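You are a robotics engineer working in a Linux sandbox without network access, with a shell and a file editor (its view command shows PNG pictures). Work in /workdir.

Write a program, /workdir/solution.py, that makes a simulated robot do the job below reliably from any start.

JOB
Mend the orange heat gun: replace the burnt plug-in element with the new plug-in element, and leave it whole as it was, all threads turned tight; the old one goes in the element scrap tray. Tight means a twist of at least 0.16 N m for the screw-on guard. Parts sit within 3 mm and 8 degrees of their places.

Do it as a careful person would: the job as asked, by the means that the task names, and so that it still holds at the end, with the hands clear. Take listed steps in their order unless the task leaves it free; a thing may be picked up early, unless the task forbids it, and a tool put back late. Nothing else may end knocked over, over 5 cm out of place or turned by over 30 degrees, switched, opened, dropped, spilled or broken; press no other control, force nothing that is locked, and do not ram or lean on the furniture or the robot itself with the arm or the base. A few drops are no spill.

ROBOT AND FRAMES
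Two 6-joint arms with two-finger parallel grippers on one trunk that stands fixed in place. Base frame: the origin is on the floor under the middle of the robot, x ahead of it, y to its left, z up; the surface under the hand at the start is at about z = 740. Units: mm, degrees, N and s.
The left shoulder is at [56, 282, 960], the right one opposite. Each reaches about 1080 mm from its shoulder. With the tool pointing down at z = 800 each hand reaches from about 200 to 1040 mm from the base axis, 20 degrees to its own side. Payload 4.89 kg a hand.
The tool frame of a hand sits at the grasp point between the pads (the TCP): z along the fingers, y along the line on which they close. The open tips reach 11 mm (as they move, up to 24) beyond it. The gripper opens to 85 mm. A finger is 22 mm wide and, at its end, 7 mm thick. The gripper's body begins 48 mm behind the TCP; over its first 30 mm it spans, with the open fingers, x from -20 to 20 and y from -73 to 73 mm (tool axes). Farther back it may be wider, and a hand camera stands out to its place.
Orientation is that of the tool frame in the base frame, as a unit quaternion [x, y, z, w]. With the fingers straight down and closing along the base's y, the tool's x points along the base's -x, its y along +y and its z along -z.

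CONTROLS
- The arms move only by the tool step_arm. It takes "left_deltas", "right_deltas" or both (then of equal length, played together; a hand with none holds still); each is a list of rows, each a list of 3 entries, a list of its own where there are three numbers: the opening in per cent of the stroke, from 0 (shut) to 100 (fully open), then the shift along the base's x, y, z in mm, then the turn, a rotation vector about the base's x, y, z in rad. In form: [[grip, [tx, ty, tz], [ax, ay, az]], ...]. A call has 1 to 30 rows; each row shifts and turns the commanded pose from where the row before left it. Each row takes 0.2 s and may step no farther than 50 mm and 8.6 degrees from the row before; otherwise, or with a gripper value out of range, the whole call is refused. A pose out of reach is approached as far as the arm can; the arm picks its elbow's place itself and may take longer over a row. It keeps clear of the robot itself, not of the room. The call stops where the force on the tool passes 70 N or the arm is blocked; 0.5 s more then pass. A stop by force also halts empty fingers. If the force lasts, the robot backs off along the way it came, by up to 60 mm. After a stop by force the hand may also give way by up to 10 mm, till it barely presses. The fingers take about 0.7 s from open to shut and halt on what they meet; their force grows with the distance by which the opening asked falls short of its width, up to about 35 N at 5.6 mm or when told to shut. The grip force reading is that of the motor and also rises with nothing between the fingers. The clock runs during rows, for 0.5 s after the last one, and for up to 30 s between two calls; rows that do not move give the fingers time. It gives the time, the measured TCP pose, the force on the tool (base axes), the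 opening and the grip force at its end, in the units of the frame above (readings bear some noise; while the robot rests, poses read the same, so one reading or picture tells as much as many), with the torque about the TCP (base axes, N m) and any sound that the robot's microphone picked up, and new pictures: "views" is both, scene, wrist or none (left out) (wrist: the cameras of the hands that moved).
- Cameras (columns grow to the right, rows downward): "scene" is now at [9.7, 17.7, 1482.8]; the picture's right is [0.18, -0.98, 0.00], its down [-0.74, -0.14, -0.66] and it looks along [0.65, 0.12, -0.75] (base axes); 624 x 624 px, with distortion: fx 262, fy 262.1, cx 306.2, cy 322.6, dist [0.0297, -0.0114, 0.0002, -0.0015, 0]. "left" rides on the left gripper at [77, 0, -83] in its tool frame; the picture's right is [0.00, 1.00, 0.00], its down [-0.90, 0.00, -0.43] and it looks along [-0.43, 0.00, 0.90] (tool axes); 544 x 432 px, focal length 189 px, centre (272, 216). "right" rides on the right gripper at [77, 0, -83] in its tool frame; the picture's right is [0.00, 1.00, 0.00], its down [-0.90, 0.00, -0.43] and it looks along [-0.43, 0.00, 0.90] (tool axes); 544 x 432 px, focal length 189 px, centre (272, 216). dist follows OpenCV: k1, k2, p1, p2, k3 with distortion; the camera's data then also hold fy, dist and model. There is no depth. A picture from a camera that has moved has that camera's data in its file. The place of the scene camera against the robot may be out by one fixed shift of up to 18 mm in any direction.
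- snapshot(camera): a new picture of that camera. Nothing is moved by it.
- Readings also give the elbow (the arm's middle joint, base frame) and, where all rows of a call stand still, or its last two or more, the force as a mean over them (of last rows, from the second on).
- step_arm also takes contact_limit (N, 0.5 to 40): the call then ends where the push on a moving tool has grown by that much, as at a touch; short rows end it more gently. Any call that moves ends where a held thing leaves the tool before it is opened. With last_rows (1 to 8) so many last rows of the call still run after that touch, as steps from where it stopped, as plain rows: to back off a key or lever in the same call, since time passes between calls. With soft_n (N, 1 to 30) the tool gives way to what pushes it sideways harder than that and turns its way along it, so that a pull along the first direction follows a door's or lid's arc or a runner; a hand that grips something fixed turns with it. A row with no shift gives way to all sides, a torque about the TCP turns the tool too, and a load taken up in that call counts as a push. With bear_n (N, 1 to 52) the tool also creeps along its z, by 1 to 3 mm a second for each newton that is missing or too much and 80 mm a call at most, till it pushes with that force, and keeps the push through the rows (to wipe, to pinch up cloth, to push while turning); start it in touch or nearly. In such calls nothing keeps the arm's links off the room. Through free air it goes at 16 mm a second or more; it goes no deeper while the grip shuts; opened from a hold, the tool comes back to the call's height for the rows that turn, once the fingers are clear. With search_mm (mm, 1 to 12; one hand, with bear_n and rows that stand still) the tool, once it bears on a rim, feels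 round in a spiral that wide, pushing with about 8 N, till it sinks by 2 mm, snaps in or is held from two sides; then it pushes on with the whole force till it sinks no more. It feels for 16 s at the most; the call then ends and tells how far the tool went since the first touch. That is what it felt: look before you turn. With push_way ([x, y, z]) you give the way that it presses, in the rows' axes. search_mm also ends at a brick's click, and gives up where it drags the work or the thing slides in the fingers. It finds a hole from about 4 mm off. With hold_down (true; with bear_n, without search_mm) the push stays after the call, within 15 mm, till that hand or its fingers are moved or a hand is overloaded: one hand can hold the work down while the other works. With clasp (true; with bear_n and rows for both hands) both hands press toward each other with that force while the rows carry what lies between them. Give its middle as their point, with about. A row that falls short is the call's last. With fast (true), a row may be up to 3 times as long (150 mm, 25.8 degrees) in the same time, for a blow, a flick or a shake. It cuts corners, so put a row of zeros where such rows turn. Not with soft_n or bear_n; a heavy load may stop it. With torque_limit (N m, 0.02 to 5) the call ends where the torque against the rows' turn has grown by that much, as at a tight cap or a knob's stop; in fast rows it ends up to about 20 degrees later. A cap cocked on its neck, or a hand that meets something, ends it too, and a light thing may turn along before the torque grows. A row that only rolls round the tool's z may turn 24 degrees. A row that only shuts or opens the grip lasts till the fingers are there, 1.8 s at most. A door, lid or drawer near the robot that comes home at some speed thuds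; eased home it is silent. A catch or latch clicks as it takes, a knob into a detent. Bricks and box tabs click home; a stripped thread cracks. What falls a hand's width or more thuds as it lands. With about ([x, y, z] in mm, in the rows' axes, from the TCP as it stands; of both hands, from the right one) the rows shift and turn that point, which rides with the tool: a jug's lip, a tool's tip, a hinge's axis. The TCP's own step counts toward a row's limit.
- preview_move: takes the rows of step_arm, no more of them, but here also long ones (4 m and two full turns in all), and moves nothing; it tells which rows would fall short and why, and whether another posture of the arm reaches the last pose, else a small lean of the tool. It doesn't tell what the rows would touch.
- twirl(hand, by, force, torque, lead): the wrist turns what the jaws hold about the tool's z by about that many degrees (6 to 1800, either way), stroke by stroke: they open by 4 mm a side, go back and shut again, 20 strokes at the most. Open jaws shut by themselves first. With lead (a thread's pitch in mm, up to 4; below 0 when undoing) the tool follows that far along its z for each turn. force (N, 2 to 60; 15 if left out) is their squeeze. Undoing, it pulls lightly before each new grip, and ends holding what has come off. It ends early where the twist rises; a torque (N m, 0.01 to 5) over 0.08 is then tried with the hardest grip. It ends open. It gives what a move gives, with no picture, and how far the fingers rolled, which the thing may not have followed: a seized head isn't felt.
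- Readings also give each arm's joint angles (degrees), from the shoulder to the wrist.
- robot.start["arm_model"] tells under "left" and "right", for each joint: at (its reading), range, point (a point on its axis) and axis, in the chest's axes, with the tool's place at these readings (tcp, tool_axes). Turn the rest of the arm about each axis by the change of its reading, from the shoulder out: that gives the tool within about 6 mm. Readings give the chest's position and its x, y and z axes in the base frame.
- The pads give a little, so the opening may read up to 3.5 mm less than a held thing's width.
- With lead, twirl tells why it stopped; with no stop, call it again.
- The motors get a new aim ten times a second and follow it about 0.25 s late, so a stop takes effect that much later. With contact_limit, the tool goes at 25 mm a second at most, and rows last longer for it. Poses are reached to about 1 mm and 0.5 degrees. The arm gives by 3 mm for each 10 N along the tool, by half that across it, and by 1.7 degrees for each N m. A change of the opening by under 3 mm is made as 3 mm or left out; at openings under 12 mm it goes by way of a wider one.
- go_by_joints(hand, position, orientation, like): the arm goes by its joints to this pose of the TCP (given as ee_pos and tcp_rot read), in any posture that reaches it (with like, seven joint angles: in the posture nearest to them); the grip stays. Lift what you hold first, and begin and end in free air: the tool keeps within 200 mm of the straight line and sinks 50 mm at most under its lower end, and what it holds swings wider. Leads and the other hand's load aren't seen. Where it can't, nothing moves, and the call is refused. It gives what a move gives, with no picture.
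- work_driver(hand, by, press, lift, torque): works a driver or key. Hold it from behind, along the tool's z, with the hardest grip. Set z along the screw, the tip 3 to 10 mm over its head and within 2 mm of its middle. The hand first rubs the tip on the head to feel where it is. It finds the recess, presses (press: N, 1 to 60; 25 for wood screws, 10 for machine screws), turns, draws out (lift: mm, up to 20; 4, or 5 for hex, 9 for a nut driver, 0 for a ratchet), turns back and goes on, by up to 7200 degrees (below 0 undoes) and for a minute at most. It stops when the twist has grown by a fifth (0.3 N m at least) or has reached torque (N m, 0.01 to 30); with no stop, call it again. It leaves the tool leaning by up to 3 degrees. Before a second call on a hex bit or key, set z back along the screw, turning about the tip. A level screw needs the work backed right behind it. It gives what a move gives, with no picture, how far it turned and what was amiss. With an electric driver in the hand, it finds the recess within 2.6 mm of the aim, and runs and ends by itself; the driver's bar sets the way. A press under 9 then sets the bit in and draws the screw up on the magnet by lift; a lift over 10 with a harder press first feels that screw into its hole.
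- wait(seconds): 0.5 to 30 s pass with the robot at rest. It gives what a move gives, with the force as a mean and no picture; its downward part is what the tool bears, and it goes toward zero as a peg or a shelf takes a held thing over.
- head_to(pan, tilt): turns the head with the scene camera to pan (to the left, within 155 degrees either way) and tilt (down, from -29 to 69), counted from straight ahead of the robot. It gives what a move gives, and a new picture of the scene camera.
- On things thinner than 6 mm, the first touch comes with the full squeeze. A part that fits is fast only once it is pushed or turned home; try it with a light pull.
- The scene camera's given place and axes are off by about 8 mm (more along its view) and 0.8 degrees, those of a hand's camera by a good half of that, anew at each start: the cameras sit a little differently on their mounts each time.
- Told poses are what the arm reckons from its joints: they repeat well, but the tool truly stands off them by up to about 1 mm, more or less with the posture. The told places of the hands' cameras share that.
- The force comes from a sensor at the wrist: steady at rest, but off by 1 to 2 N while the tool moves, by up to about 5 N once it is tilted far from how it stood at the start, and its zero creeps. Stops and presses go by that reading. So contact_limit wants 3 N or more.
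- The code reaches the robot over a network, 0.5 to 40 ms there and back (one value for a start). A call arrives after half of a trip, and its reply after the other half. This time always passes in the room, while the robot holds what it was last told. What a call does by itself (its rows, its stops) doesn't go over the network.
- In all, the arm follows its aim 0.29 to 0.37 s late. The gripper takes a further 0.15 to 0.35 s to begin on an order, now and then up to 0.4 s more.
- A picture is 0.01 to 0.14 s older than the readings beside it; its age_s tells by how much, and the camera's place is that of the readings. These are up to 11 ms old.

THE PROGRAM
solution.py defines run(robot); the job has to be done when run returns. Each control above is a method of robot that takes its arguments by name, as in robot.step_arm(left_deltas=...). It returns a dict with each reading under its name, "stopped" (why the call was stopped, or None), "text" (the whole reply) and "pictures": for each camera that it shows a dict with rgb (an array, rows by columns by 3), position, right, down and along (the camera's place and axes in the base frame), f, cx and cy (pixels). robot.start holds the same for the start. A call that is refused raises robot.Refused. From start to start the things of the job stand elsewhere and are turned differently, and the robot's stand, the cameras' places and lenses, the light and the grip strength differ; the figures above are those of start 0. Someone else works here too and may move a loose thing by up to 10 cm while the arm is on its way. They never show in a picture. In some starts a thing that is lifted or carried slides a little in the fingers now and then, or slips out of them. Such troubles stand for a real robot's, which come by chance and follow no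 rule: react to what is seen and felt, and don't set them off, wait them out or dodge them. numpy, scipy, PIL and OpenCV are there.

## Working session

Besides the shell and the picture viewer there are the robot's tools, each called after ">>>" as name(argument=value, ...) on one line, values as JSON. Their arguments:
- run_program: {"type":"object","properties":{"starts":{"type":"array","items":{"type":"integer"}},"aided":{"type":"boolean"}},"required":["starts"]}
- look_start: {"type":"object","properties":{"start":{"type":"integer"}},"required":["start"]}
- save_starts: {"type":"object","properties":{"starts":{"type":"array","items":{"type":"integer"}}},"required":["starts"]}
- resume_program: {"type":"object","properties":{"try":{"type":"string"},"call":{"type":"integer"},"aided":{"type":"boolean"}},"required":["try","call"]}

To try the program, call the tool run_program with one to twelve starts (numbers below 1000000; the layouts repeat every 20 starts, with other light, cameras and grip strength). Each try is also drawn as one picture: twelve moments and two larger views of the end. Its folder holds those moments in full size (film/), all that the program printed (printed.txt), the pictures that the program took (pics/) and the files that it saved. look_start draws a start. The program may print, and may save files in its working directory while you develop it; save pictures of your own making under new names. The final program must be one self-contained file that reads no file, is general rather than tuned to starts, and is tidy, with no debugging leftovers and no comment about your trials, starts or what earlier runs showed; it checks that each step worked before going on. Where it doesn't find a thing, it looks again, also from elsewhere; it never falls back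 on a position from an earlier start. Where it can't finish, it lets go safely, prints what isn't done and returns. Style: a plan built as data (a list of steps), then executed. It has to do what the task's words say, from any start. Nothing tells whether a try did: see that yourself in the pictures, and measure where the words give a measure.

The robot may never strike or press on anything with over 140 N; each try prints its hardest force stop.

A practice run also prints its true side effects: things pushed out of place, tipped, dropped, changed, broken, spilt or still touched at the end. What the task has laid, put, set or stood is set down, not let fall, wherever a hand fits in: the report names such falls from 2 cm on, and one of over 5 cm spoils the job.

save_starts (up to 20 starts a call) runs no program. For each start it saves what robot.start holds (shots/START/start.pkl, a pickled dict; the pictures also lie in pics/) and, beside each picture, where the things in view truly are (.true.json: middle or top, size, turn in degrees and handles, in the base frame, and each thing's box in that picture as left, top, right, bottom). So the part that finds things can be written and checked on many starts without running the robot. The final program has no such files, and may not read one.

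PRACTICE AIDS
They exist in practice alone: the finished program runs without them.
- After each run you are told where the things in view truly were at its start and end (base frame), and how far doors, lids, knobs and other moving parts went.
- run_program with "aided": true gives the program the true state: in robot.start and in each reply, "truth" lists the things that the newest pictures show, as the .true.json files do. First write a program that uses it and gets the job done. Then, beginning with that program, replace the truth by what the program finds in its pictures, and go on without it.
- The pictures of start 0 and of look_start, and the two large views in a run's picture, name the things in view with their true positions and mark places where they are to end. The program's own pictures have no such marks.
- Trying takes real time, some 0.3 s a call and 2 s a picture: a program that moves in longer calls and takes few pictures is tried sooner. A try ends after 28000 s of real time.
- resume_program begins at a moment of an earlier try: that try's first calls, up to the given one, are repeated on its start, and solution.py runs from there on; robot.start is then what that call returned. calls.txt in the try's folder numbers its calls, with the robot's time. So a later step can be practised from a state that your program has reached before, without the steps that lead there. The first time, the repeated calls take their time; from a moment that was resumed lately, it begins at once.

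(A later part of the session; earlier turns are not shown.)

```bash
cd /workdir; sed -n 1,480p dev/main.py
```

```text
"""Replace the burnt plug-in element of the orange heat gun.

The left hand holds the gun by its handle. The right hand takes off the nozzle, the guard and
the outlet tube with its sleeve, swaps the element and builds the hot end up again. Every part
is measured with the right hand's camera just before it is gripped or built upon.

Lengths are in mm, angles in degrees. The pose of a thing is [x, y, z, heading, tilt].
"""
import re
from contextlib import suppress
from dataclasses import dataclass

import cv2
import numpy as np
from scipy.optimize import least_squares
from scipy.spatial.transform import Rotation

BENCH = 740.0           # height of the work surface
STROKE = 85.0           # widest opening of the jaws
HOVER = 38.0            # height of the TCP over a thing while it is measured
CLEARANCE = 60.0        # gap under a carried part, which may slide down in the fingers
FINGERTIPS = 24.0       # how far they reach beyond the TCP
LOWEST = 27.0           # least height of the TCP over the bench at which the fingers can shut
GUARD_PITCH = 2.0
GUARD_TURNS = 3.0
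GUARD_TORQUE = 0.3      # N m, well over the 0.16 that counts as tight
UP = np.array([0.0, 0.0, 1.0])
X, Y, Z, HEADING, TILT = range(5)


class Trouble(Exception):
    """A step did not work."""


class Dropped(Trouble):
    """The part is no longer in the hand."""


class OutOfReach(Trouble):
    """The hand fell short of its aim."""


def turn(axis, degrees):
    return Rotation.from_euler(axis, degrees, degrees=True).as_matrix()


def tool(heading, lean=0.0):
    """Fingers down, with the camera toward the heading and the wrist leaning the same way."""
    return turn('z', heading) @ turn('y', lean) @ np.diag([1.0, -1.0, -1.0])


def spin_between(first, second):
    return Rotation.from_matrix(second @ first.T).as_rotvec()


def fold(angle, period):
    return (angle + period / 2) % period - period / 2


def suits_wrist(heading):
    """With the camera pointing away from the robot, the right wrist would be at its stop."""
    return abs(fold(heading - 205, 360)) <= 115


def distance(a, b):
    return float(np.hypot(a[X] - b[X], a[Y] - b[Y]))


# ---------------------------------------------------------------- what the things look like

RISE, FALL, RIDGE = (-1, 0, 1), (1, 0, -1), (-0.5, 1, -0.5)


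@dataclass
class Probes:
    """Points of a model; at each, three samples along its normal are weighed up."""
    points: np.ndarray
    normals: np.ndarray
    weights: tuple
    layer: str
    contrast: float
    gap: float = 1.2


@dataclass(eq=False)
class Shape:
    probes: list
    round: bool = True      # a round shape is described with its x axis toward the camera


def circle(radius, z, start, end, count):
    angles = np.radians(start + (end - start) * (np.arange(count) + 0.5) / count)
    return np.stack([radius * np.cos(angles), radius * np.sin(angles), np.full(count, z)], 1)


def arc(radius, z, start, end, count, *look):
    return Probes(circle(radius, z, start, end, count), circle(1, 0, start, end, count), *look)


def slot_edge(half_length, half_width, end_count, *look):
    """The slot lies half a facet off the nozzle's heading, so that the pads meet flats."""
    points, normals = [], []
    for side in (1, -1):
        points += [(x, side * half_width, 0) for x in np.linspace(-23, 23, 14)]
        points += [(side * half_length, y * half_width, 0) for y in np.linspace(-0.45, 0.45, end_count)]
        normals += [(0, side, 0)] * 14 + [(side, 0, 0)] * end_count
    spin = turn('z', -HALF_FACET).T
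    return Probes(np.array(points) @ spin, np.array(normals) @ spin, *look)


def coloured(layer, points, expected=True):
    points = np.array(points, float)
    return Probes(points, np.zeros_like(points), (0, 1 if expected else -1, 0), layer, 0.3)


def outline(half_x, half_y, z):
    steps = np.linspace(-1, 1, 5)
    return [(i * half_x, j * half_y, z) for i in steps for j in steps if max(abs(i), abs(j)) == 1]


HALF_FACET = 7.5
SLOT = Shape([slot_edge(25.8, 1.3, 3, RISE, 'light', 15, 1.0),
              slot_edge(28.3, 3.45, 5, FALL, 'light', 15, 1.0)], round=False)
RIM = Shape([arc(16.55, 0, 0, 360, 60, RIDGE, 'light', 6, 1.6)])
BORE = Shape([arc(18.15, 0, 0, 360, 48, RISE, 'light', 6),
              arc(23.8, -1.4, 110, 250, 16, RISE, 'green', 6)])
CAP = Shape([arc(14.3, -1.5, 95, 265, 24, FALL, 'tan', 20),
             arc(14.55, -8.2, -80, 80, 20, FALL, 'tan', 20)])
SOCKET = Shape([arc(11.1, -10, 110, 250, 20, FALL, 'yellow', 8),
                arc(11.1, -2, -70, 70, 20, FALL, 'yellow', 8)])
NOZZLE_FOOT = Shape([arc(19.5, 0, 0, 360, 60, RIDGE, 'light', 6, 1.6)])
GUARD_FOOT = Shape([arc(27.5, 0, 0, 360, 48, RISE, 'light', 6),
                    arc(31.5, -0.5, 110, 250, 16, RISE, 'green', 6)])

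GUN = Shape([coloured('orange', [(0, y, z) for y in (-14, 0, 14, 45) for z in (50, 65, 78)]),
             coloured('dark', [(0, y, z) for y in (-12, 12) for z in (120, 135, 150)]),
             coloured('dark', [(0, y, 45) for y in (115, 130, 145)]),
             coloured('rust', [(-51, y, 8) for y in range(-50, 180, 22)]),
             coloured('rust', [(-72, y, 0) for y in range(-50, 180, 32)], False),
             coloured('rust', [(x, y, 0) for x in (-50, -20) for y in (-76, 202)], False)], round=False)
SPARE = Shape([coloured('white', circle(6, 91, 0, 360, 7)),
               coloured('white', circle(24, 5, -110, 110, 6)),
               coloured('backdrop', circle(46, 0, -130, 130, 8)),
               coloured('backdrop', [*circle(30, 91, 80, 280, 6), (0, -26, 65), (0, 26, 65)]),
               coloured('white', [(0, 0, 62)], False)])
SLEEVE = Shape([coloured('mica', circle(21, z, -40, 40, 5)) for z in (-6, -12, -18)])
TRAY = Shape([coloured('red', outline(69, 54, 33) + outline(30, 25, 33)),
              coloured('red', outline(83, 68, 28), False)], round=False)


@dataclass(frozen=True)
class Side:
    """A part lying on the bench. The shape's origin is under its grip point, x is toward its top."""
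    shape: Shape
    tilt: float     # of its axis, from upright
    rest: float     # the grip point, over the bench


def side(tilt, rest, sections, *marks):
    """Sections are (x, half width) from foot to top; the marks tell the ends apart."""
    (foot, _), (top, _) = sections[0], sections[-1]
    inside = [(x, y * half, rest) for x, half in sections for y in (-0.5, 0, 0.5)]
    around = ([(x, y * (half + 6), rest) for x, half in sections for y in (-1, 1)]
              + [(x, y, rest) for x in (foot - 13, top + 13) for y in (-8, 0, 8)])
    probes = [coloured('backdrop', inside, False), coloured('backdrop', around), *marks]
    return Side(Shape(probes, round=False), tilt, rest)


def band(layer, x, z, expected=True):
    return coloured(layer, [(x, y, z) for y in (-7, -2, 2, 7)], expected)


@dataclass(frozen=True)
class Part:
    name: str
    shape: Shape    # what its top looks like
    height: float
    seat: float     # its foot over the bench when it is built in
    below: float    # top of what it goes onto, over the bench
    grip: float     # the TCP over its foot
    width: float    # between the pads
    play: float     # how much higher the hand may be once the part is down on its seat
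    side: Side
    foot: Shape = None      # what it looks like from below, if it is squat enough to land on its head


ELEMENT_SECTIONS = [(-72, 11), (-62, 15), (-45, 15), (-25, 15), (-5, 15), (10, 14)]
NOZZLE_MOUTH = Probes(circle(20, 0, 120, 240, 10) @ turn('y', 114).T + [-10, 0, 27],
                      np.tile([1.0, 0, 0], (10, 1)), RISE, 'light', 25, 3.0)
NOZZLE = Part('nozzle', SLOT, 58, 222, 240, 24, 40.6, 13.5,
              side(114, 22, [(-12, 14), (-1, 20), (12, 20), (22, 21), (31, 22), (37, 23)],
                   NOZZLE_MOUTH, band('dark', -10, 27)),
              NOZZLE_FOOT)
GUARD = Part('guard', BORE, 55, 132, 240, 63, 51.6, 12.0,
             side(98, 28, [(-35, 31), (-26, 31), (-12, 26), (0, 26), (13, 25)],
                  coloured('dark', [(x, y, 31) for x in (-36, -33, -30, -27) for y in (-28, -26, 26, 28)]),
                  coloured('backdrop', [(x, y, 26) for x in range(-16, 20, 5) for y in (-28, 28)])),
             GUARD_FOOT)
TUBE = Part('outlet tube', RIM, 98, 142, 222, 73, 36.0, 46.0,
            side(94, 19, [(-71, 23), (-55, 21), (-40, 21), (-20, 18), (0, 18), (19, 18)],
                 band('mica', -62, 24), band('mica', -47, 24), band('mica', 0, 24, False)))
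BURNT = Part('burnt element', CAP, 90, 132, 142, 83, 29.0, 6.5,
             side(91, 15, ELEMENT_SECTIONS,
                  band('dark', -61, 20, False), band('dark', -30, 20), band('dark', -2, 20)))
NEW = Part('new element', CAP, 90, 132, 142, 83, 29.0, 6.5,
           side(91, 15, ELEMENT_SECTIONS,
                band('white', -61, 20), band('white', 11, 20), band('white', -2, 20, False)))
SLEEVE_TOP = 180.0
HOLDER_FLOOR = 3.0
TRAY_FLOOR = 4.0
HANDLE = (70.0, 75.0, 48.7)     # where it is held: out from the barrel, over the bench, width

# Upright cylinders (x, y, radius, top) round the gun, its stand and the left hand on its handle.
GUN_BULK = ([(0, 0, 32, 290), (0, 0, 52, 75), (-40, 102, 32, 600), (40, 102, 32, 600)]
            + [(0, y, 32, 110) for y in (40, 80)] + [(0, y, 48, 600) for y in (140, 190, 240)])


def underside(opening):
    """Points on the lowest faces of the hand, in the tool's frame."""
    fingers = [(x, side * (opening / 2 + out), z) for x in (-12, 0, 12) for side in (1, -1)
               for out, z in ((0, 20), (8, 20), (22, -20))]
    knuckles = [(x, y, -45) for x in (-20, 0, 20) for y in np.linspace(-73, 73, 11)]
    camera = [(x, y, -65) for x in (40, 60, 80, 100) for y in (-25, 0, 25)]
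    return np.array(fingers + knuckles + camera + [(-42, y, -90) for y in (-25, 0, 25)])


# ---------------------------------------------------------------- seeing

class View:
    """A picture, with its camera's pose corrected by a mount error (shift, turn)."""

    def __init__(self, picture, mount=np.zeros(6)):
        self.picture = picture
        self.remount(mount)
        rgb = cv2.GaussianBlur(np.asarray(picture['rgb'], np.float32), (0, 0), 0.6)
        red, green, blue = cv2.split(rgb)
        hue, saturation, value = cv2.split(cv2.cvtColor(rgb / 255, cv2.COLOR_RGB2HSV))
        hue = (hue + 90) % 360 - 90
        bench = (hue > 85) & (hue < 185) & (saturation > 0.14) & (value > 0.06)
        level = np.median(value[bench]) if bench.sum() > 500 else np.median(value)
        colours = {
            'bench': bench,
            'red': (hue > -15) & (hue < 7.5) & (saturation > 0.45) & (value > 0.12),
            'rust': (hue >= 7.5) & (hue < 32) & (saturation > 0.4),
            'orange': (hue > 13) & (hue < 32) & (saturation > 0.6) & (value > 0.9 * level),
            'white': (saturation < 0.42) & (value > 1.15 * level) & ~bench,
            'mica': (hue > 25) & (hue < 65) & (saturation > 0.28) & (value > 0.8 * level),
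            'dark': (value < 0.75 * level) & ((saturation < 0.5) | (value < 0.1))}
        colours['backdrop'] = bench | colours['red']
        self.layers = {name: 2 * mask.astype(np.float32) - 1 for name, mask in colours.items()}
        self.layers.update(light=(red + green + blue) / 3, yellow=(red + green) / 2 - blue,
                           green=green - (red + blue) / 2, tan=np.minimum.reduce([red, 1.25 * green, 1.6 * blue]))

    def remount(self, mount):
        axes = np.array([self.picture[key] for key in ('right', 'down', 'along')], float)
        self.origin = np.array(self.picture['position'], float) + mount[:3] @ axes
        self.axes = Rotation.from_rotvec(mount[3:], degrees=True).as_matrix() @ axes

    def pixels(self, points):
        picture = self.picture
        local = (points - self.origin) @ self.axes.T
        depth = np.maximum(local[..., 2], 1e-3)
        x, y = local[..., 0] / depth, local[..., 1] / depth
        if picture.get('dist') is not None:
            k1, k2, p1, p2, k3 = picture['dist']
            square = np.minimum(x * x + y * y, 2.5)
            scale = 1 + square * (k1 + square * (k2 + square * k3))
            x, y = (x * scale + 2 * p1 * x * y + p2 * (square + 2 * x * x),
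                    y * scale + 2 * p2 * x * y + p1 * (square + 2 * y * y))
        return np.stack([picture['cx'] + picture['f'] * x,
                         picture['cy'] + picture.get('fy', picture['f']) * y], -1) - 0.5

    def sample(self, layer, points):
        """Values of a layer at a table of points."""
        pixels = np.clip(self.pixels(points), -9, 9999).astype(np.float32)
        return cv2.remap(self.layers[layer], pixels, None, cv2.INTER_LINEAR)

    def attitude(self, shape, pose):
        away = self.origin - pose[:3]
        heading = np.degrees(np.arctan2(away[Y], away[X])) if shape.round else pose[HEADING]
        return turn('z', heading) @ turn('y', pose[TILT])

    def response(self, probes, points, normals):
        return sum(weight * self.sample(probes.layer, points + side * probes.gap * normals)
                   for side, weight in zip((-1, 0, 1), probes.weights) if weight) / probes.contrast

    def scores(self, shape, pose, shifts):
        """How well the shape matches at each of the shifts from the pose, from -1 to 1."""
        attitude = self.attitude(shape, pose).T
        return np.concatenate([
            np.tanh(self.response(probes, (probes.points @ attitude + pose[:3])[:, None] + shifts,
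                                  (probes.normals @ attitude)[:, None]))
            for probes in shape.probes]).mean(0)

    def search(self, shape, pose, radius, turns=(0,), step=1.25, taken=()):
        """The best score and pose within the radius, at the pose's height, but not in line with taken points."""
        grid = np.arange(-(radius // step), radius // step + 1) * step
        shifts = np.array([(x, y, 0) for x in grid for y in grid if np.hypot(x, y) <= radius])
        for point in taken:
            ray = point[:3] - self.origin
            in_line = self.origin + ray * (pose[Z] - self.origin[Z]) / ray[Z]
            shifts = shifts[np.linalg.norm(shifts + pose[:3] - in_line, axis=1) > 18 + 2 * step]
        tiles = np.round(shifts / (64 * step)) @ (1, 1000, 0)
        best = (-1.0, pose)
        for tile in np.unique(tiles):
            middle = shifts[tiles == tile].mean(0)
            local = shifts[tiles == tile] - middle
            for spin in turns:
                trial = pose + [*middle, spin, 0]
                scores = self.scores(shape, trial, local)
                if scores.max() > best[0]:
                    best = (scores.max(), trial + [*local[scores.argmax()], 0, 0])
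        return best

    def search_colours(self, shape, near, radius, turns=(0,), step=6.0):
        """Like search, for a thing on the bench; gives the middle of the best matches."""
        pose = self.search(shape, np.array([near[X], near[Y], BENCH, 0, 0]), radius, turns, step)[1]
        grid = np.linspace(-2.5 * step, 2.5 * step, 15)
        shifts = np.array([(x, y, 0) for x in grid for y in grid])
        scores = self.scores(shape, pose, shifts)
        return scores.max(), pose + [*shifts[scores > scores.max() - 0.04].mean(0), 0, 0]

    def trace(self, shape, pose, reach):
        """For each probe the pixel of its edge, the direction across that edge and a weight."""
        attitude = self.attitude(shape, pose).T
        steps = np.linspace(-reach, reach, 41)
        found = []
        for probes in shape.probes:
            points, normals = probes.points @ attitude + pose[:3], probes.normals @ attitude
            profile = self.response(probes, points[:, None] + steps[:, None] * normals[:, None], normals[:, None])
            profile = cv2.GaussianBlur(profile, (9, 1), 1.5, borderType=cv2.BORDER_REPLICATE)
            peak = profile.argmax(1)
            weight = np.clip(profile.max(1) - 0.3, 0, 1) * (peak > 0) * (peak < len(steps) - 1)
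            edge = points + steps[peak, None] * normals
            pixel = self.pixels(edge)
            along = self.pixels(edge + 0.1 * np.cross(normals, attitude[2])) - pixel
            across = along[:, ::-1] * (1, -1) / np.linalg.norm(along, axis=1, keepdims=True)
            found.append((pixel, across, weight))
        return [np.concatenate(column) for column in zip(*found)]

    def misfit(self, shape, pose, edges):
        pixel, across, weight = edges
        points = np.concatenate([probes.points for probes in shape.probes])
        return weight * ((self.pixels(points @ self.attitude(shape, pose).T + pose[:3]) - pixel) * across).sum(1)

    def support(self, shape, pose):
        """The share of the shape's probes that lie on an edge."""
        edges = self.trace(shape, pose, 1.4)
        return float(np.mean((edges[2] > 0.15) & (np.abs(self.misfit(shape, pose, edges)) < 0.9 * edges[2])))

    def patch(self, point, half_width, half_height):
        size = (2 * half_width + 1, 2 * half_height + 1)
        return cv2.getRectSubPix(self.layers['light'], size, tuple(map(float, self.pixels(point))))


def solve(residuals, size):
    start = least_squares(residuals, np.zeros(size), loss='soft_l1', f_scale=0.5).x
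    return least_squares(residuals, start, loss='cauchy', f_scale=0.4).x


def fit(views, shape, pose, free):
    """Move the free entries of the pose till the shape lies on the edges in all views."""
    moves = np.eye(5)[list(free) + ([] if shape.round else [HEADING])]
    for reach in (2.5, 1.8, 1.4):
        traced = [view.trace(shape, pose, reach) for view in views]

        def residuals(change):
            misfits = [view.misfit(shape, pose + change @ moves, edges) for view, edges in zip(views, traced)]
            return np.concatenate(misfits + [0.03 * change])

        pose = pose + np.clip(solve(residuals, len(moves)), -8, 8) @ moves
    return pose


def fit_mount(sightings, cap):
    """The camera's mount error and the cap's pose that explain all sightings of the cap."""
    spread = np.array([6, 6, 6, 0.5, 0.5, 0.5, 50, 50, 0.7])

    def residuals(values):
        for view, _ in sightings:
            view.remount(values[:6])
        misfits = [view.misfit(CAP, cap + [*values[6:], 0, 0], edges) for view, edges in sightings]
        return np.concatenate(misfits + [0.4 * values / spread])

    values = solve(residuals, 9)
    residuals(values)
    return values[:6], cap + [*values[6:], 0, 0]


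# ---------------------------------------------------------------- moving

class Arm:
    """One arm. Both arms share the newest readings.

    Rows act on the commanded pose, which is not read out; aim and attitude keep count of it.
    """

    def __init__(self, robot, side, readings):
        self.robot, self.side, self.readings = robot, side, readings
        self.opening = STROKE
        self.clicked = False        # the last sound of a push fit was its going home
        self.aim, self.attitude = self.position, self.rotation

    def reading(self, name):
        return np.array(self.readings[f'{self.side}_{name}'], float)

    @property
    def position(self):
        return self.reading('ee_pos')

    @property
    def rotation(self):
        return Rotation.from_quat(self.reading('tcp_rot')).as_matrix()

    @property
    def width(self):
        return float(self.reading('width'))

    def call(self, control, **arguments):
        reply = getattr(self.robot, control)(**arguments)
        self.readings.update(reply)
        for sound in re.findall('snap|pop', str(reply.get('heard'))):
            self.clicked = sound == 'snap'
        return reply

    def row(self, shift=(0, 0, 0), spin=(0, 0, 0)):
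        return [100 * self.opening / STROKE, [float(v) for v in shift], [float(v) for v in spin]]

    def count(self, rows):
        for _, shift, spin in rows:
            self.aim = self.aim + shift
            self.attitude = Rotation.from_rotvec(spin).as_matrix() @ self.attitude
        return rows

    def trust_readings(self, share=1.0):
        self.count([self.row(share * (self.position - self.aim), share * spin_between(self.attitude, self.rotation))])

    def play(self, rows, **options):
        """Run the rows; the reply's "stopped" is set only by a touch that was asked for."""
        reply = self.call('step_arm', **{f'{self.side}_deltas': rows}, **options)
        self.count(rows)
        if reply['stopped']:
            self.trust_readings()
            if 'left the tool' in reply['stopped']:
                raise Dropped('the part slipped out of the fingers')
            if 'contact_limit' not in options:
                raise Trouble(f'the {self.side} arm was stopped: {reply["stopped"]}')
        return reply

    def force(self):
        """The mean force on the resting tool."""
        self.call('wait', seconds=0.5)
        return self.reading('mean force')

    def set_opening(self, opening):
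        self.opening = min(opening, STROKE)
        self.play([self.row()] * 2)

    def roll(self, degrees):
        count = int(abs(degrees) // 23) + 1
        self.play([self.row(spin=np.radians(degrees / count) * self.attitude[:, 2])] * count + [self.row()])

    def unwind(self, rotation):
        """Do a long roll toward the rotation first, the way that the wrist has room for."""
        quaternion = Rotation.from_matrix(self.rotation.T @ rotation).as_quat()
        twist = fold(2 * np.degrees(np.arctan2(quaternion[2], quaternion[3])), 360)
        wrist = self.reading('joint angles')[-1]
        twist = fold(wrist + twist, 360) - wrist
        if abs(twist) > 100:
            self.roll(twist)

    def move(self, position, rotation=None, touch=None):
        """Go straight to the pose. With touch (N), tell whether something stopped the hand."""
        if rotation is None:
            rotation = self.attitude
        self.unwind(rotation)
        for _ in range(2):
            shift, spin = position - self.aim, spin_between(self.attitude, rotation)
            count = min(int(max(np.linalg.norm(shift) / 35, np.degrees(np.linalg.norm(spin)) / 8)) + 1, 29)
            rows = [self.row(shift / count, spin / count)] * count
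```

```bash
cd /workdir; sed -n 480,930p dev/main.py
```

```text
            rows = [self.row(shift / count, spin / count)] * count
            if touch:
                return bool(self.play(rows, contact_limit=touch)['stopped'])
            self.play(rows + [self.row()])
            if np.linalg.norm(position - self.position) < 2.5:
                self.trust_readings(0.25)
                return False
            self.trust_readings()
        raise OutOfReach(f'the {self.side} hand cannot reach {np.round(position)}')

    def move_z(self, z, touch=None):
        return self.move([*self.aim[:2], z], touch=touch)

    def settle(self, position, rotation):
        """Go to the pose, and again if the hand has come to rest beside it."""
        for _ in range(3):
            self.move(position, rotation)
            if distance(position, self.position) < 0.7:
                break

    def travel(self, position, rotation, height):
        """Rise to the height, cross over and come down to the position."""
        if self.position[Z] < height - 2:
            self.move(self.drawn_in([*self.aim[:2], height], self.attitude))
        self.move(self.drawn_in([*position[:2], max(height, position[Z])], rotation), rotation)
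        if np.linalg.norm(position - self.aim) > 2:
            self.move(position, rotation)

    def reaches(self, position, rotation):
        """Whether the hand gets there with that lean; its roll makes no difference."""
        lean = Rotation.align_vectors([rotation[:, 2]], [self.attitude[:, 2]])[0].as_rotvec()
        rows = [self.row(position - self.aim, lean)]
        return 'short by' not in self.robot.preview_move(**{f'{self.side}_deltas': rows})['text']

    def drawn_in(self, position, rotation):
        """The position, drawn toward the robot as far as it lies out of reach."""
        trials = (np.multiply(position, (share, share, 1)) for share in np.arange(1, 0.7, -0.04))
        return next((trial for trial in trials if self.reaches(trial, rotation)), np.array(position))

    def twirl(self, **arguments):
        reply = self.call('twirl', hand=self.side, **arguments)
        self.trust_readings()
        self.opening = 0.0 if 'still held' in (reply['stopped'] or '') else self.width
        return reply['stopped'] or '', abs(reply['fingers rolled'])


@dataclass
class Hold:
    """How a part sits in the right hand, and how it looked when it was gripped."""
    part: Part
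    top: np.ndarray             # the middle of its top, in the tool's frame
    spin: float                 # its heading less the hand's
    lean: float                 # the lean of the hand at which it is upright
    patch: np.ndarray = None    # the picture of its top's nearest edge


# ---------------------------------------------------------------- the job

class Job:
    def __init__(self, robot):
        self.robot = robot
        readings = dict(robot.start)
        self.left, self.right = Arm(robot, 'left', readings), Arm(robot, 'right', readings)
        self.bench = BENCH
        self.mount = np.zeros(6)
        self.lean = 0.0
        self.heading = -90 + HALF_FACET     # of the right hand at work, and of the nozzle
        self.axis = None                    # x and y of the gun's barrel
        self.overview = None
        self.tray = None
        self.holder = None                  # x and y of the new element's holder
        self.jaw_offsets = []               # how far beside the TCP the jaws were seen to shut
        self.spots = None                   # points of the bench, and the bare room round each
        self.room = None
        self.places = {}                    # part -> pose of its top where it stands loose
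        self.hold = None
        self.gun_held = False
        self.guard_loose = False

    # ---- looking

    def look(self):
        return View(self.right.call('snapshot', camera='right')['pictures']['right'], self.mount)

    def on_gun(self, height):
        return np.array([*self.axis, self.bench + height, self.heading, 0.0])

    def gun_frame(self, x, y, z):
        """A point given from the foot of the barrel, with y along the handle."""
        return np.array([*self.axis, self.bench]) + turn('z', self.heading + 90 - HALF_FACET) @ [x, y, z]

    @property
    def ceiling(self):
        """The height at which the hand clears everything, even with the longest part at its fingertips."""
        return self.bench + TUBE.below + TUBE.height + FINGERTIPS

    def go(self, position, rotation):
        """Take the right hand there, over the top of the gun unless it is all but there."""
        hand = self.right
        near = distance(position, hand.position) < 30 and np.linalg.norm(spin_between(hand.rotation, rotation)) < 0.3
        hand.travel(position, rotation, position[Z] if near else self.ceiling)

    def taken(self, but):
        """Points on the things that might be mistaken for a part that has gone astray."""
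        points = [place[:3] - down * UP for place in self.places.values() for down in (0, 25, 50)]
        points += [self.on_gun(height)[:3] for height in range(90, 290, 25)]
        return points if but is NEW else points + [np.array([*self.holder, self.bench + 10])]

    def sight(self, shape, guess, radius, turns=(0,), taken=()):
        """One picture: the view and the pose of the shape near the guess, or None."""
        view = self.look()
        score, pose = view.search(shape, guess, radius, (0,) if shape.round else turns, taken=taken)
        pose = fit([view], shape, pose, (X, Y))
        return (view, pose) if score > 0.45 and view.support(shape, pose) > 0.5 else None

    def hover(self, place, height):
        """Take the hand over the place, higher if things are in the way; False if it cannot get there."""
        position, rotation = np.array([*place[:2], min(height, self.ceiling)]), tool(self.heading, self.lean)
        if self.clearance(position, rotation, STROKE) < 15:
            position[Z] = self.ceiling
        overhead = self.right.drawn_in([*position[:2], self.ceiling], rotation)
        with suppress(OutOfReach):
            if all(self.right.reaches(point, rotation) for point in (overhead, position)):
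                self.go(position, rotation)
                return True
        return False

    def seek(self, shape, guess, radius, taken=()):
        """Look for the shape from higher up, from several sides."""
        for side in ((0, 0), (-60, -50), (-60, 50), (0, -90), (-110, 0)):
            if self.hover(guess[:2] + side, guess[Z] + 130):
                seen = self.sight(shape, guess, radius, range(-88, 89, 4), taken)
                if seen and seen[0].support(shape, seen[1]) > 0.72:
                    return seen[1]
        return None

    def spot_on_gun(self, shape, height, what):
        """Hover over the shape that tops the gun; gives the view and the pose seen in it."""
        guess = self.on_gun(height)
        self.right.opening = STROKE
        for _ in range(5):
            self.go(guess[:3] + HOVER * UP, tool(self.heading, self.lean))
            seen = self.sight(shape, guess, 25, range(-12, 13, 3))
            if seen and distance(seen[1], guess) < 12:
                self.axis = seen[1][:2]
                return seen
            guess = seen[1] if seen else self.seek(shape, guess, 120)
            if guess is None:
                break
        raise Trouble(f'the {what} is not to be seen')

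    def measure_on_gun(self, shape, height, what):
        """The pose of the shape that tops the gun, with its true height, from two sides."""
        for roll in (180, 135, 100, 160):
            first = self.spot_on_gun(shape, height, what)
            roll *= 1 if self.right.reading('joint angles')[-1] < -10 else -1
            self.right.roll(roll)
            second = self.sight(shape, first[1], 18, (-3, 0, 3))
            self.right.roll(-roll)
            if second:
                pose = self.triangulate(shape, first, second)
                if min(view.support(shape, pose) for view, _ in (first, second)) > 0.45:
                    self.axis = pose[:2]
                    return pose
        raise Trouble(f'the views of the {what} do not agree')

    @staticmethod
    def triangulate(shape, first, second):
        rays = [pose[:3] - view.origin for view, pose in (first, second)]
        lengths = np.linalg.lstsq(np.stack([rays[0], -rays[1]], 1), second[0].origin - first[0].origin, rcond=None)[0]
        start = np.array([*(first[0].origin + lengths[0] * rays[0]), *first[1][3:]])
        return fit((first[0], second[0]), shape, start, (X, Y, Z))

    def measure_built_in(self, part):
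        return self.measure_on_gun(part.shape, part.seat + part.height, part.name)

    def locate(self, part):
        """Hover over a loose part, wherever it has got to, till it is seen where it was expected."""
        shape, hand = part.shape, self.right
        for _ in range(7):
            guess = self.places[part]
            hand.opening = part.width + 24
            self.go(guess[:3] + HOVER * UP, tool(self.grip_heading(part, guess), self.lean))
            seen = self.sight(shape, guess, 25, range(-12, 13, 3))
            pose = seen[1] if seen else self.retrieve(part, guess)
            pose[HEADING] = self.heading + (0 if shape.round else fold(pose[HEADING] - self.heading, 180))
            self.places[part] = pose
            if seen and distance(pose, guess) < 5:
                return pose
        raise Trouble(f'the views of the {part.name} do not agree')

    # ---- keeping clear

    def obstacles(self, but):
        """Upright cylinders (x, y, radius, top) round all that is known to stand on the bench."""
        cylinders = [(*self.gun_frame(x, y, 0)[:2], *size) for x, y, *size in GUN_BULK]
        cylinders += [(*pose[:2], max(part.width / 2 + 6, 22), pose[Z] - self.bench)
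                      for part, pose in self.places.items() if part is not but]
        if self.tray is not None:
            walls = np.array(outline(72, 57, 0)) @ turn('z', self.tray[HEADING]).T + self.tray[:3]
            cylinders += [(*point[:2], 12, 36) for point in walls] + [(*self.holder, 32, 15)]
        return np.array(cylinders)

    def clearance(self, position, rotation, opening, but=None):
        """The least gap between the right hand at that pose and the things, but for one part."""
        cylinders = self.obstacles(but)
        points = (underside(opening) @ rotation.T + position - self.bench * UP)[:, None]
        beside = np.linalg.norm(points[..., :2] - cylinders[:, :2], axis=-1) - cylinders[:, 2]
        return np.maximum(beside, points[..., Z] - cylinders[:, 3]).min()

    def grip_heading(self, part, pose):
        """The hand's heading for a loose part: the usual one, unless something is in the way."""
        is_round = part.shape.round
        usual = self.heading if is_round else pose[HEADING]
        grip = pose[:3] + (part.grip - part.height) * UP

        def merit(spin):
            gap = self.clearance(grip, tool(usual + spin, self.lean), part.width + 24, part)
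            return min(gap, 8) - 0.005 * abs(spin) - 0.02 * abs(fold(spin, 180))

        spin = max((spin for spin in range(-165, 181, 15)
                    if suits_wrist(usual + spin) and (is_round or abs(fold(spin, 180)) <= 45)), key=merit)
        if merit(spin) < -8:
            raise Trouble(f'there is no room to grip the {part.name}')
        return usual + spin

    def free_spot(self, part, lane=0.0):
        """A pose for the part on the bare bench, with room all round it and a free lane to its right."""
        def away_from(place):
            offsets = self.spots - place[:2]
            return np.linalg.norm(offsets - np.clip(offsets, 0, (0, lane)), axis=-1)

        offsets = self.spots - self.axis
        spare = np.minimum.reduce([self.room - 60, away_from(self.left.reading('elbow')) - 350,
                                   -140 - offsets[..., X], 70 - offsets[..., Y], self.spots[..., X] - 280 - lane / 2]
                                  + [away_from(cylinder) - cylinder[2] - (95 if cylinder[3] > 50 else 65)
                                     for cylinder in self.obstacles(part)])
        merit = np.minimum(spare, 15) - 0.1 * np.abs(away_from(self.axis) - 235)
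        best = np.unravel_index(merit.argmax(), merit.shape)
        if spare[best] < -20:
            raise Trouble('there is no room on the bench')
        return np.array([*self.spots[best], self.bench + part.height, self.heading, 0.0])

    # ---- getting ready

    def find_gun(self):
        views = [View(picture) for picture in self.robot.start['pictures'].values()]
        for direction in ((0, 50), (25, 45), (-25, 45), (0, 35), None):
            score, pose = max((view.search_colours(GUN, (650, 100), 450, range(-30, 31, 15), 8) for view in views),
                              key=lambda match: match[0])
            if score > 0.65:
                self.axis, self.heading = pose[:2], self.heading + pose[HEADING]
                return
            if direction:
                reply = self.right.call('head_to', pan=direction[0], tilt=direction[1])
                views = [View(reply['pictures']['scene'])]
        raise Trouble('the gun is not to be seen')

    def find_new_element(self):
        self.left.opening = 72.0
        self.left.move([self.axis[X] - 80, self.axis[Y] + 300, self.bench + 410], tool(90))
        for side in ((-50, -130), (-90, -230), (-130, -40), (-10, -260)):
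            self.right.move([*(self.axis + side), self.bench + 380], tool(180))
            view = self.look()
            self.overview = self.overview or view
            score, pose = view.search_colours(SPARE, self.axis, 420, step=4)
            if score > 0.7:
                self.places[NEW] = pose + [0, 0, HOLDER_FLOOR + NEW.height, 0, 0]
                return
        raise Trouble('the new element is not to be seen')

    def calibrate_camera(self):
        """Find how the camera sits on the hand by looking at the element's cap from all round."""
        stations = [(-90, 0, 0, 130), (-90, 0, 0, 30), (-180, 25, 0, 40), (-180, 0, -60, 70),
                    (-270, 0, 0, 30), (-270, 0, 0, 130), (-180, 0, 20, 100)]
        for _ in range(3):
            cap, sightings = self.places[NEW], []
            self.right.move([*cap[:2], cap[Z] + 170], tool(-90))
            for heading, lean, aside, height in stations:
                position, rotation = cap[:3] + [0, aside, height], tool(heading, lean)
                if self.clearance(position, rotation, STROKE, NEW) < 10:
                    position[Z] = self.ceiling
                self.right.move(position, rotation)
                view = self.look()
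                score, pose = view.search(CAP, cap, 30)
                pose = fit([view], CAP, pose, (X, Y, Z))
                if score > 0.5 and view.support(CAP, pose) > 0.6:
                    sightings.append((view, view.trace(CAP, pose, 1.4)))
                    self.mount, cap = fit_mount(sightings, self.places[NEW])
            if sum(view.support(CAP, cap) > 0.65 for view, _ in sightings) >= len(stations) - 1:
                self.places[NEW], self.holder = cap, cap[:2]
                self.bench = cap[Z] - HOLDER_FLOOR - NEW.height
                self.overview.remount(self.mount)
                return
            self.mount = np.zeros(6)
            self.right.move_z(self.ceiling)
            self.find_new_element()
        raise Trouble('the views of the new element do not agree')

    def measure_gun(self):
        """Lean the hand as little as lets it reach over the gun; find the barrel's axis."""
        guess = self.on_gun(NOZZLE.seat + NOZZLE.height)
        score, pose = self.overview.search(SLOT, guess, 70, range(-20, 21, 4))
        if score > 0.45:
            self.axis, self.heading = pose[:2], pose[HEADING]
        self.right.travel(self.gun_frame(-40, -130, self.ceiling - self.bench), tool(self.heading), self.ceiling)
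        top = np.array([*self.axis, self.ceiling + 2])
        leans = [lean for lean in (0, 6, 12, 18, 24) if self.right.reaches(top, tool(self.heading, lean))]
        if not leans:
            raise Trouble('the gun is out of reach')
        self.lean = leans[0]
        self.heading = self.measure_on_gun(SLOT, NOZZLE.seat + NOZZLE.height, NOZZLE.name)[HEADING]

    def survey_bench(self):
        """Find the tray, and map where the bench is bare."""
        score, self.tray = self.overview.search_colours(TRAY, self.axis, 480, range(0, 180, 12))
        if score < 0.7:
            self.find_tray(self.gun_frame(-80, -220, 0), 400)
        step = 5.0
        grid = np.stack(np.meshgrid(np.arange(-400, 0, step), np.arange(-520, 220, step), indexing='ij'), -1)
        self.spots = grid + self.axis
        points = np.dstack([self.spots, np.full(grid.shape[:2], self.bench)])
        bare = cv2.medianBlur((self.overview.sample('bench', points) > 0).astype(np.uint8), 7)
        self.room = step * cv2.distanceTransform(np.pad(bare, 1), cv2.DIST_L2, 5)[1:-1, 1:-1]

    def find_tray(self, near, radius):
        """Look from behind the tray, so that what the hand holds hides none of it."""
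        for side in ((-10, 70), (-80, 50), (-40, -60), (-100, 130)):
            if self.hover(near[:2] + side, self.ceiling):
                score, pose = self.look().search_colours(TRAY, near, radius, range(0, 180, 12))
                if score > 0.7:
                    self.tray = pose
                    return
        raise Trouble('the scrap tray is not to be seen')

    def hold_gun(self):
        out, height, width = HANDLE
        for _ in range(3):
            rotation = tool(self.heading + 180 - HALF_FACET, 30)
            handle, along, across = self.gun_frame(0, out, height), rotation[:, 2], rotation[:, 1]
            self.left.move(handle - 150 * along, rotation)
            self.left.move(handle - 75 * along, rotation)
            self.gun_held = True
            if self.sight(SLOT, self.on_gun(NOZZLE.seat + NOZZLE.height), 3):
                if not self.left.move(handle, rotation, touch=8):
                    break
            self.let_go_of_gun()
            self.heading = self.measure_built_in(NOZZLE)[HEADING]
        else:
            raise Trouble('the left hand does not get round the handle')
        unloaded = self.left.force()
        self.left.set_opening(0)
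        for _ in range(4):
            strain = (self.left.force() - unloaded) @ across
            if abs(strain) < 1.5:
                break
            self.left.play([self.left.row(0.15 * strain * across)])
        if abs(self.left.width - width) > 4:
            raise Trouble('the left hand did not get hold of the handle')

    def let_go_of_gun(self):
        if self.gun_held:
            self.left.set_opening(72)
            self.left.move(self.left.position - 150 * self.left.rotation[:, 2])
            self.gun_held = False

    # ---- gripping and carrying

    def hand_heading(self):
        side = -self.right.rotation[:, 1]
        return np.degrees(np.arctan2(side[Y], side[X])) - 90

    def held_pose(self):
        hand, hold = self.right, self.hold
        heading = self.hand_heading()
        lean = -np.degrees(np.arcsin(hand.rotation[Z, 0]))
        return np.array([*(hand.position + hand.rotation @ hold.top), heading + hold.spin, lean - hold.lean])

    def hand_for(self, pose):
        """The hand's position and rotation that put the held part upright at the pose."""
        rotation = tool(pose[HEADING] - self.hold.spin, self.hold.lean)
        return pose[:3] - rotation @ self.hold.top, rotation

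    @property
    def jaw_offset(self):
        return float(np.median(self.jaw_offsets or [0.0]))

    def grip_point(self, part, pose, rotation):
        """Where the TCP has to be for the jaws to shut evenly on the part."""
        return pose[:3] + (part.grip - part.height) * UP - self.jaw_offset * rotation[:, 1]

    def close_on(self, part, pose):
        """Shut the jaws; True if they have the part that stands at the pose."""
        hand = self.right
        hand.set_opening(0)
        if abs(hand.width - part.width) > 2.5:
            return False
        top = hand.rotation.T @ (pose[:3] - hand.position)
        top[Y] = self.jaw_offset
        spin = 0.0 if part.shape.round else fold(pose[HEADING] - self.hand_heading(), 180)
        self.hold = Hold(part, top, spin, self.lean)
        self.places.pop(part, None)
        return True

    def grasp(self, part, pose, heading):
        """Grip the part that stands at the pose; False if it is no longer there."""
        hand = self.right
        rotation = tool(heading, self.lean)
        target = self.grip_point(part, pose, rotation)
        hand.opening = part.width + 24
        hand.settle([*target[:2], pose[Z] + 26], rotation)
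        seen = self.sight(part.shape, pose, 6)
        if not seen or distance(seen[1], pose) > 3 or hand.move(target, rotation, touch=5):
            hand.move_z(pose[Z] + HOVER)
            return False
        hand.settle(target, rotation)
        if not self.close_on(part, pose):
            self.release(part)
            return False
        self.note_hold()
        return True

    def note_hold(self):
        """See where the jaws have put the part, and keep its look to compare with."""
        hand, hold, view = self.right, self.hold, self.look()
        shape, seen = hold.part.shape, self.held_pose()
        if not shape.round:
            seen = view.search(shape, seen, 2.5, np.arange(-10, 11, 2.5))[1]
        seen = self.fit_in_hand(view, seen)
        if view.support(shape, seen) > 0.5:
            self.jaw_offsets.append(np.clip((seen[:3] - hand.position) @ hand.rotation[:, 1], -2.5, 2.5))
            hold.top[Y] = self.jaw_offset
            hold.spin = seen[HEADING] - self.hand_heading()
        hold.patch = view.patch(self.nearest_edge(), 9, 13)

    def fit_in_hand(self, view, pose):
        shape = self.hold.part.shape
        return fit([view], shape, pose, (X, Y, Z, TILT) if shape in (RIM, BORE) else (X, Y))

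    def nearest_edge(self):
        """The point of the held part's solid top that is nearest to the camera."""
        pose = self.held_pose()
        if self.hold.part is NOZZLE:
            return pose[:3] + turn('z', pose[HEADING] - HALF_FACET) @ [24, 0, 0]
        return pose[:3] + turn('z', self.hand_heading()) @ [13, 0, 0]

    def check_grip(self):
        if self.right.width < self.hold.part.width - 8:
            raise Dropped('the part is no longer in the hand')

    def check_hold(self, slide=0):
```

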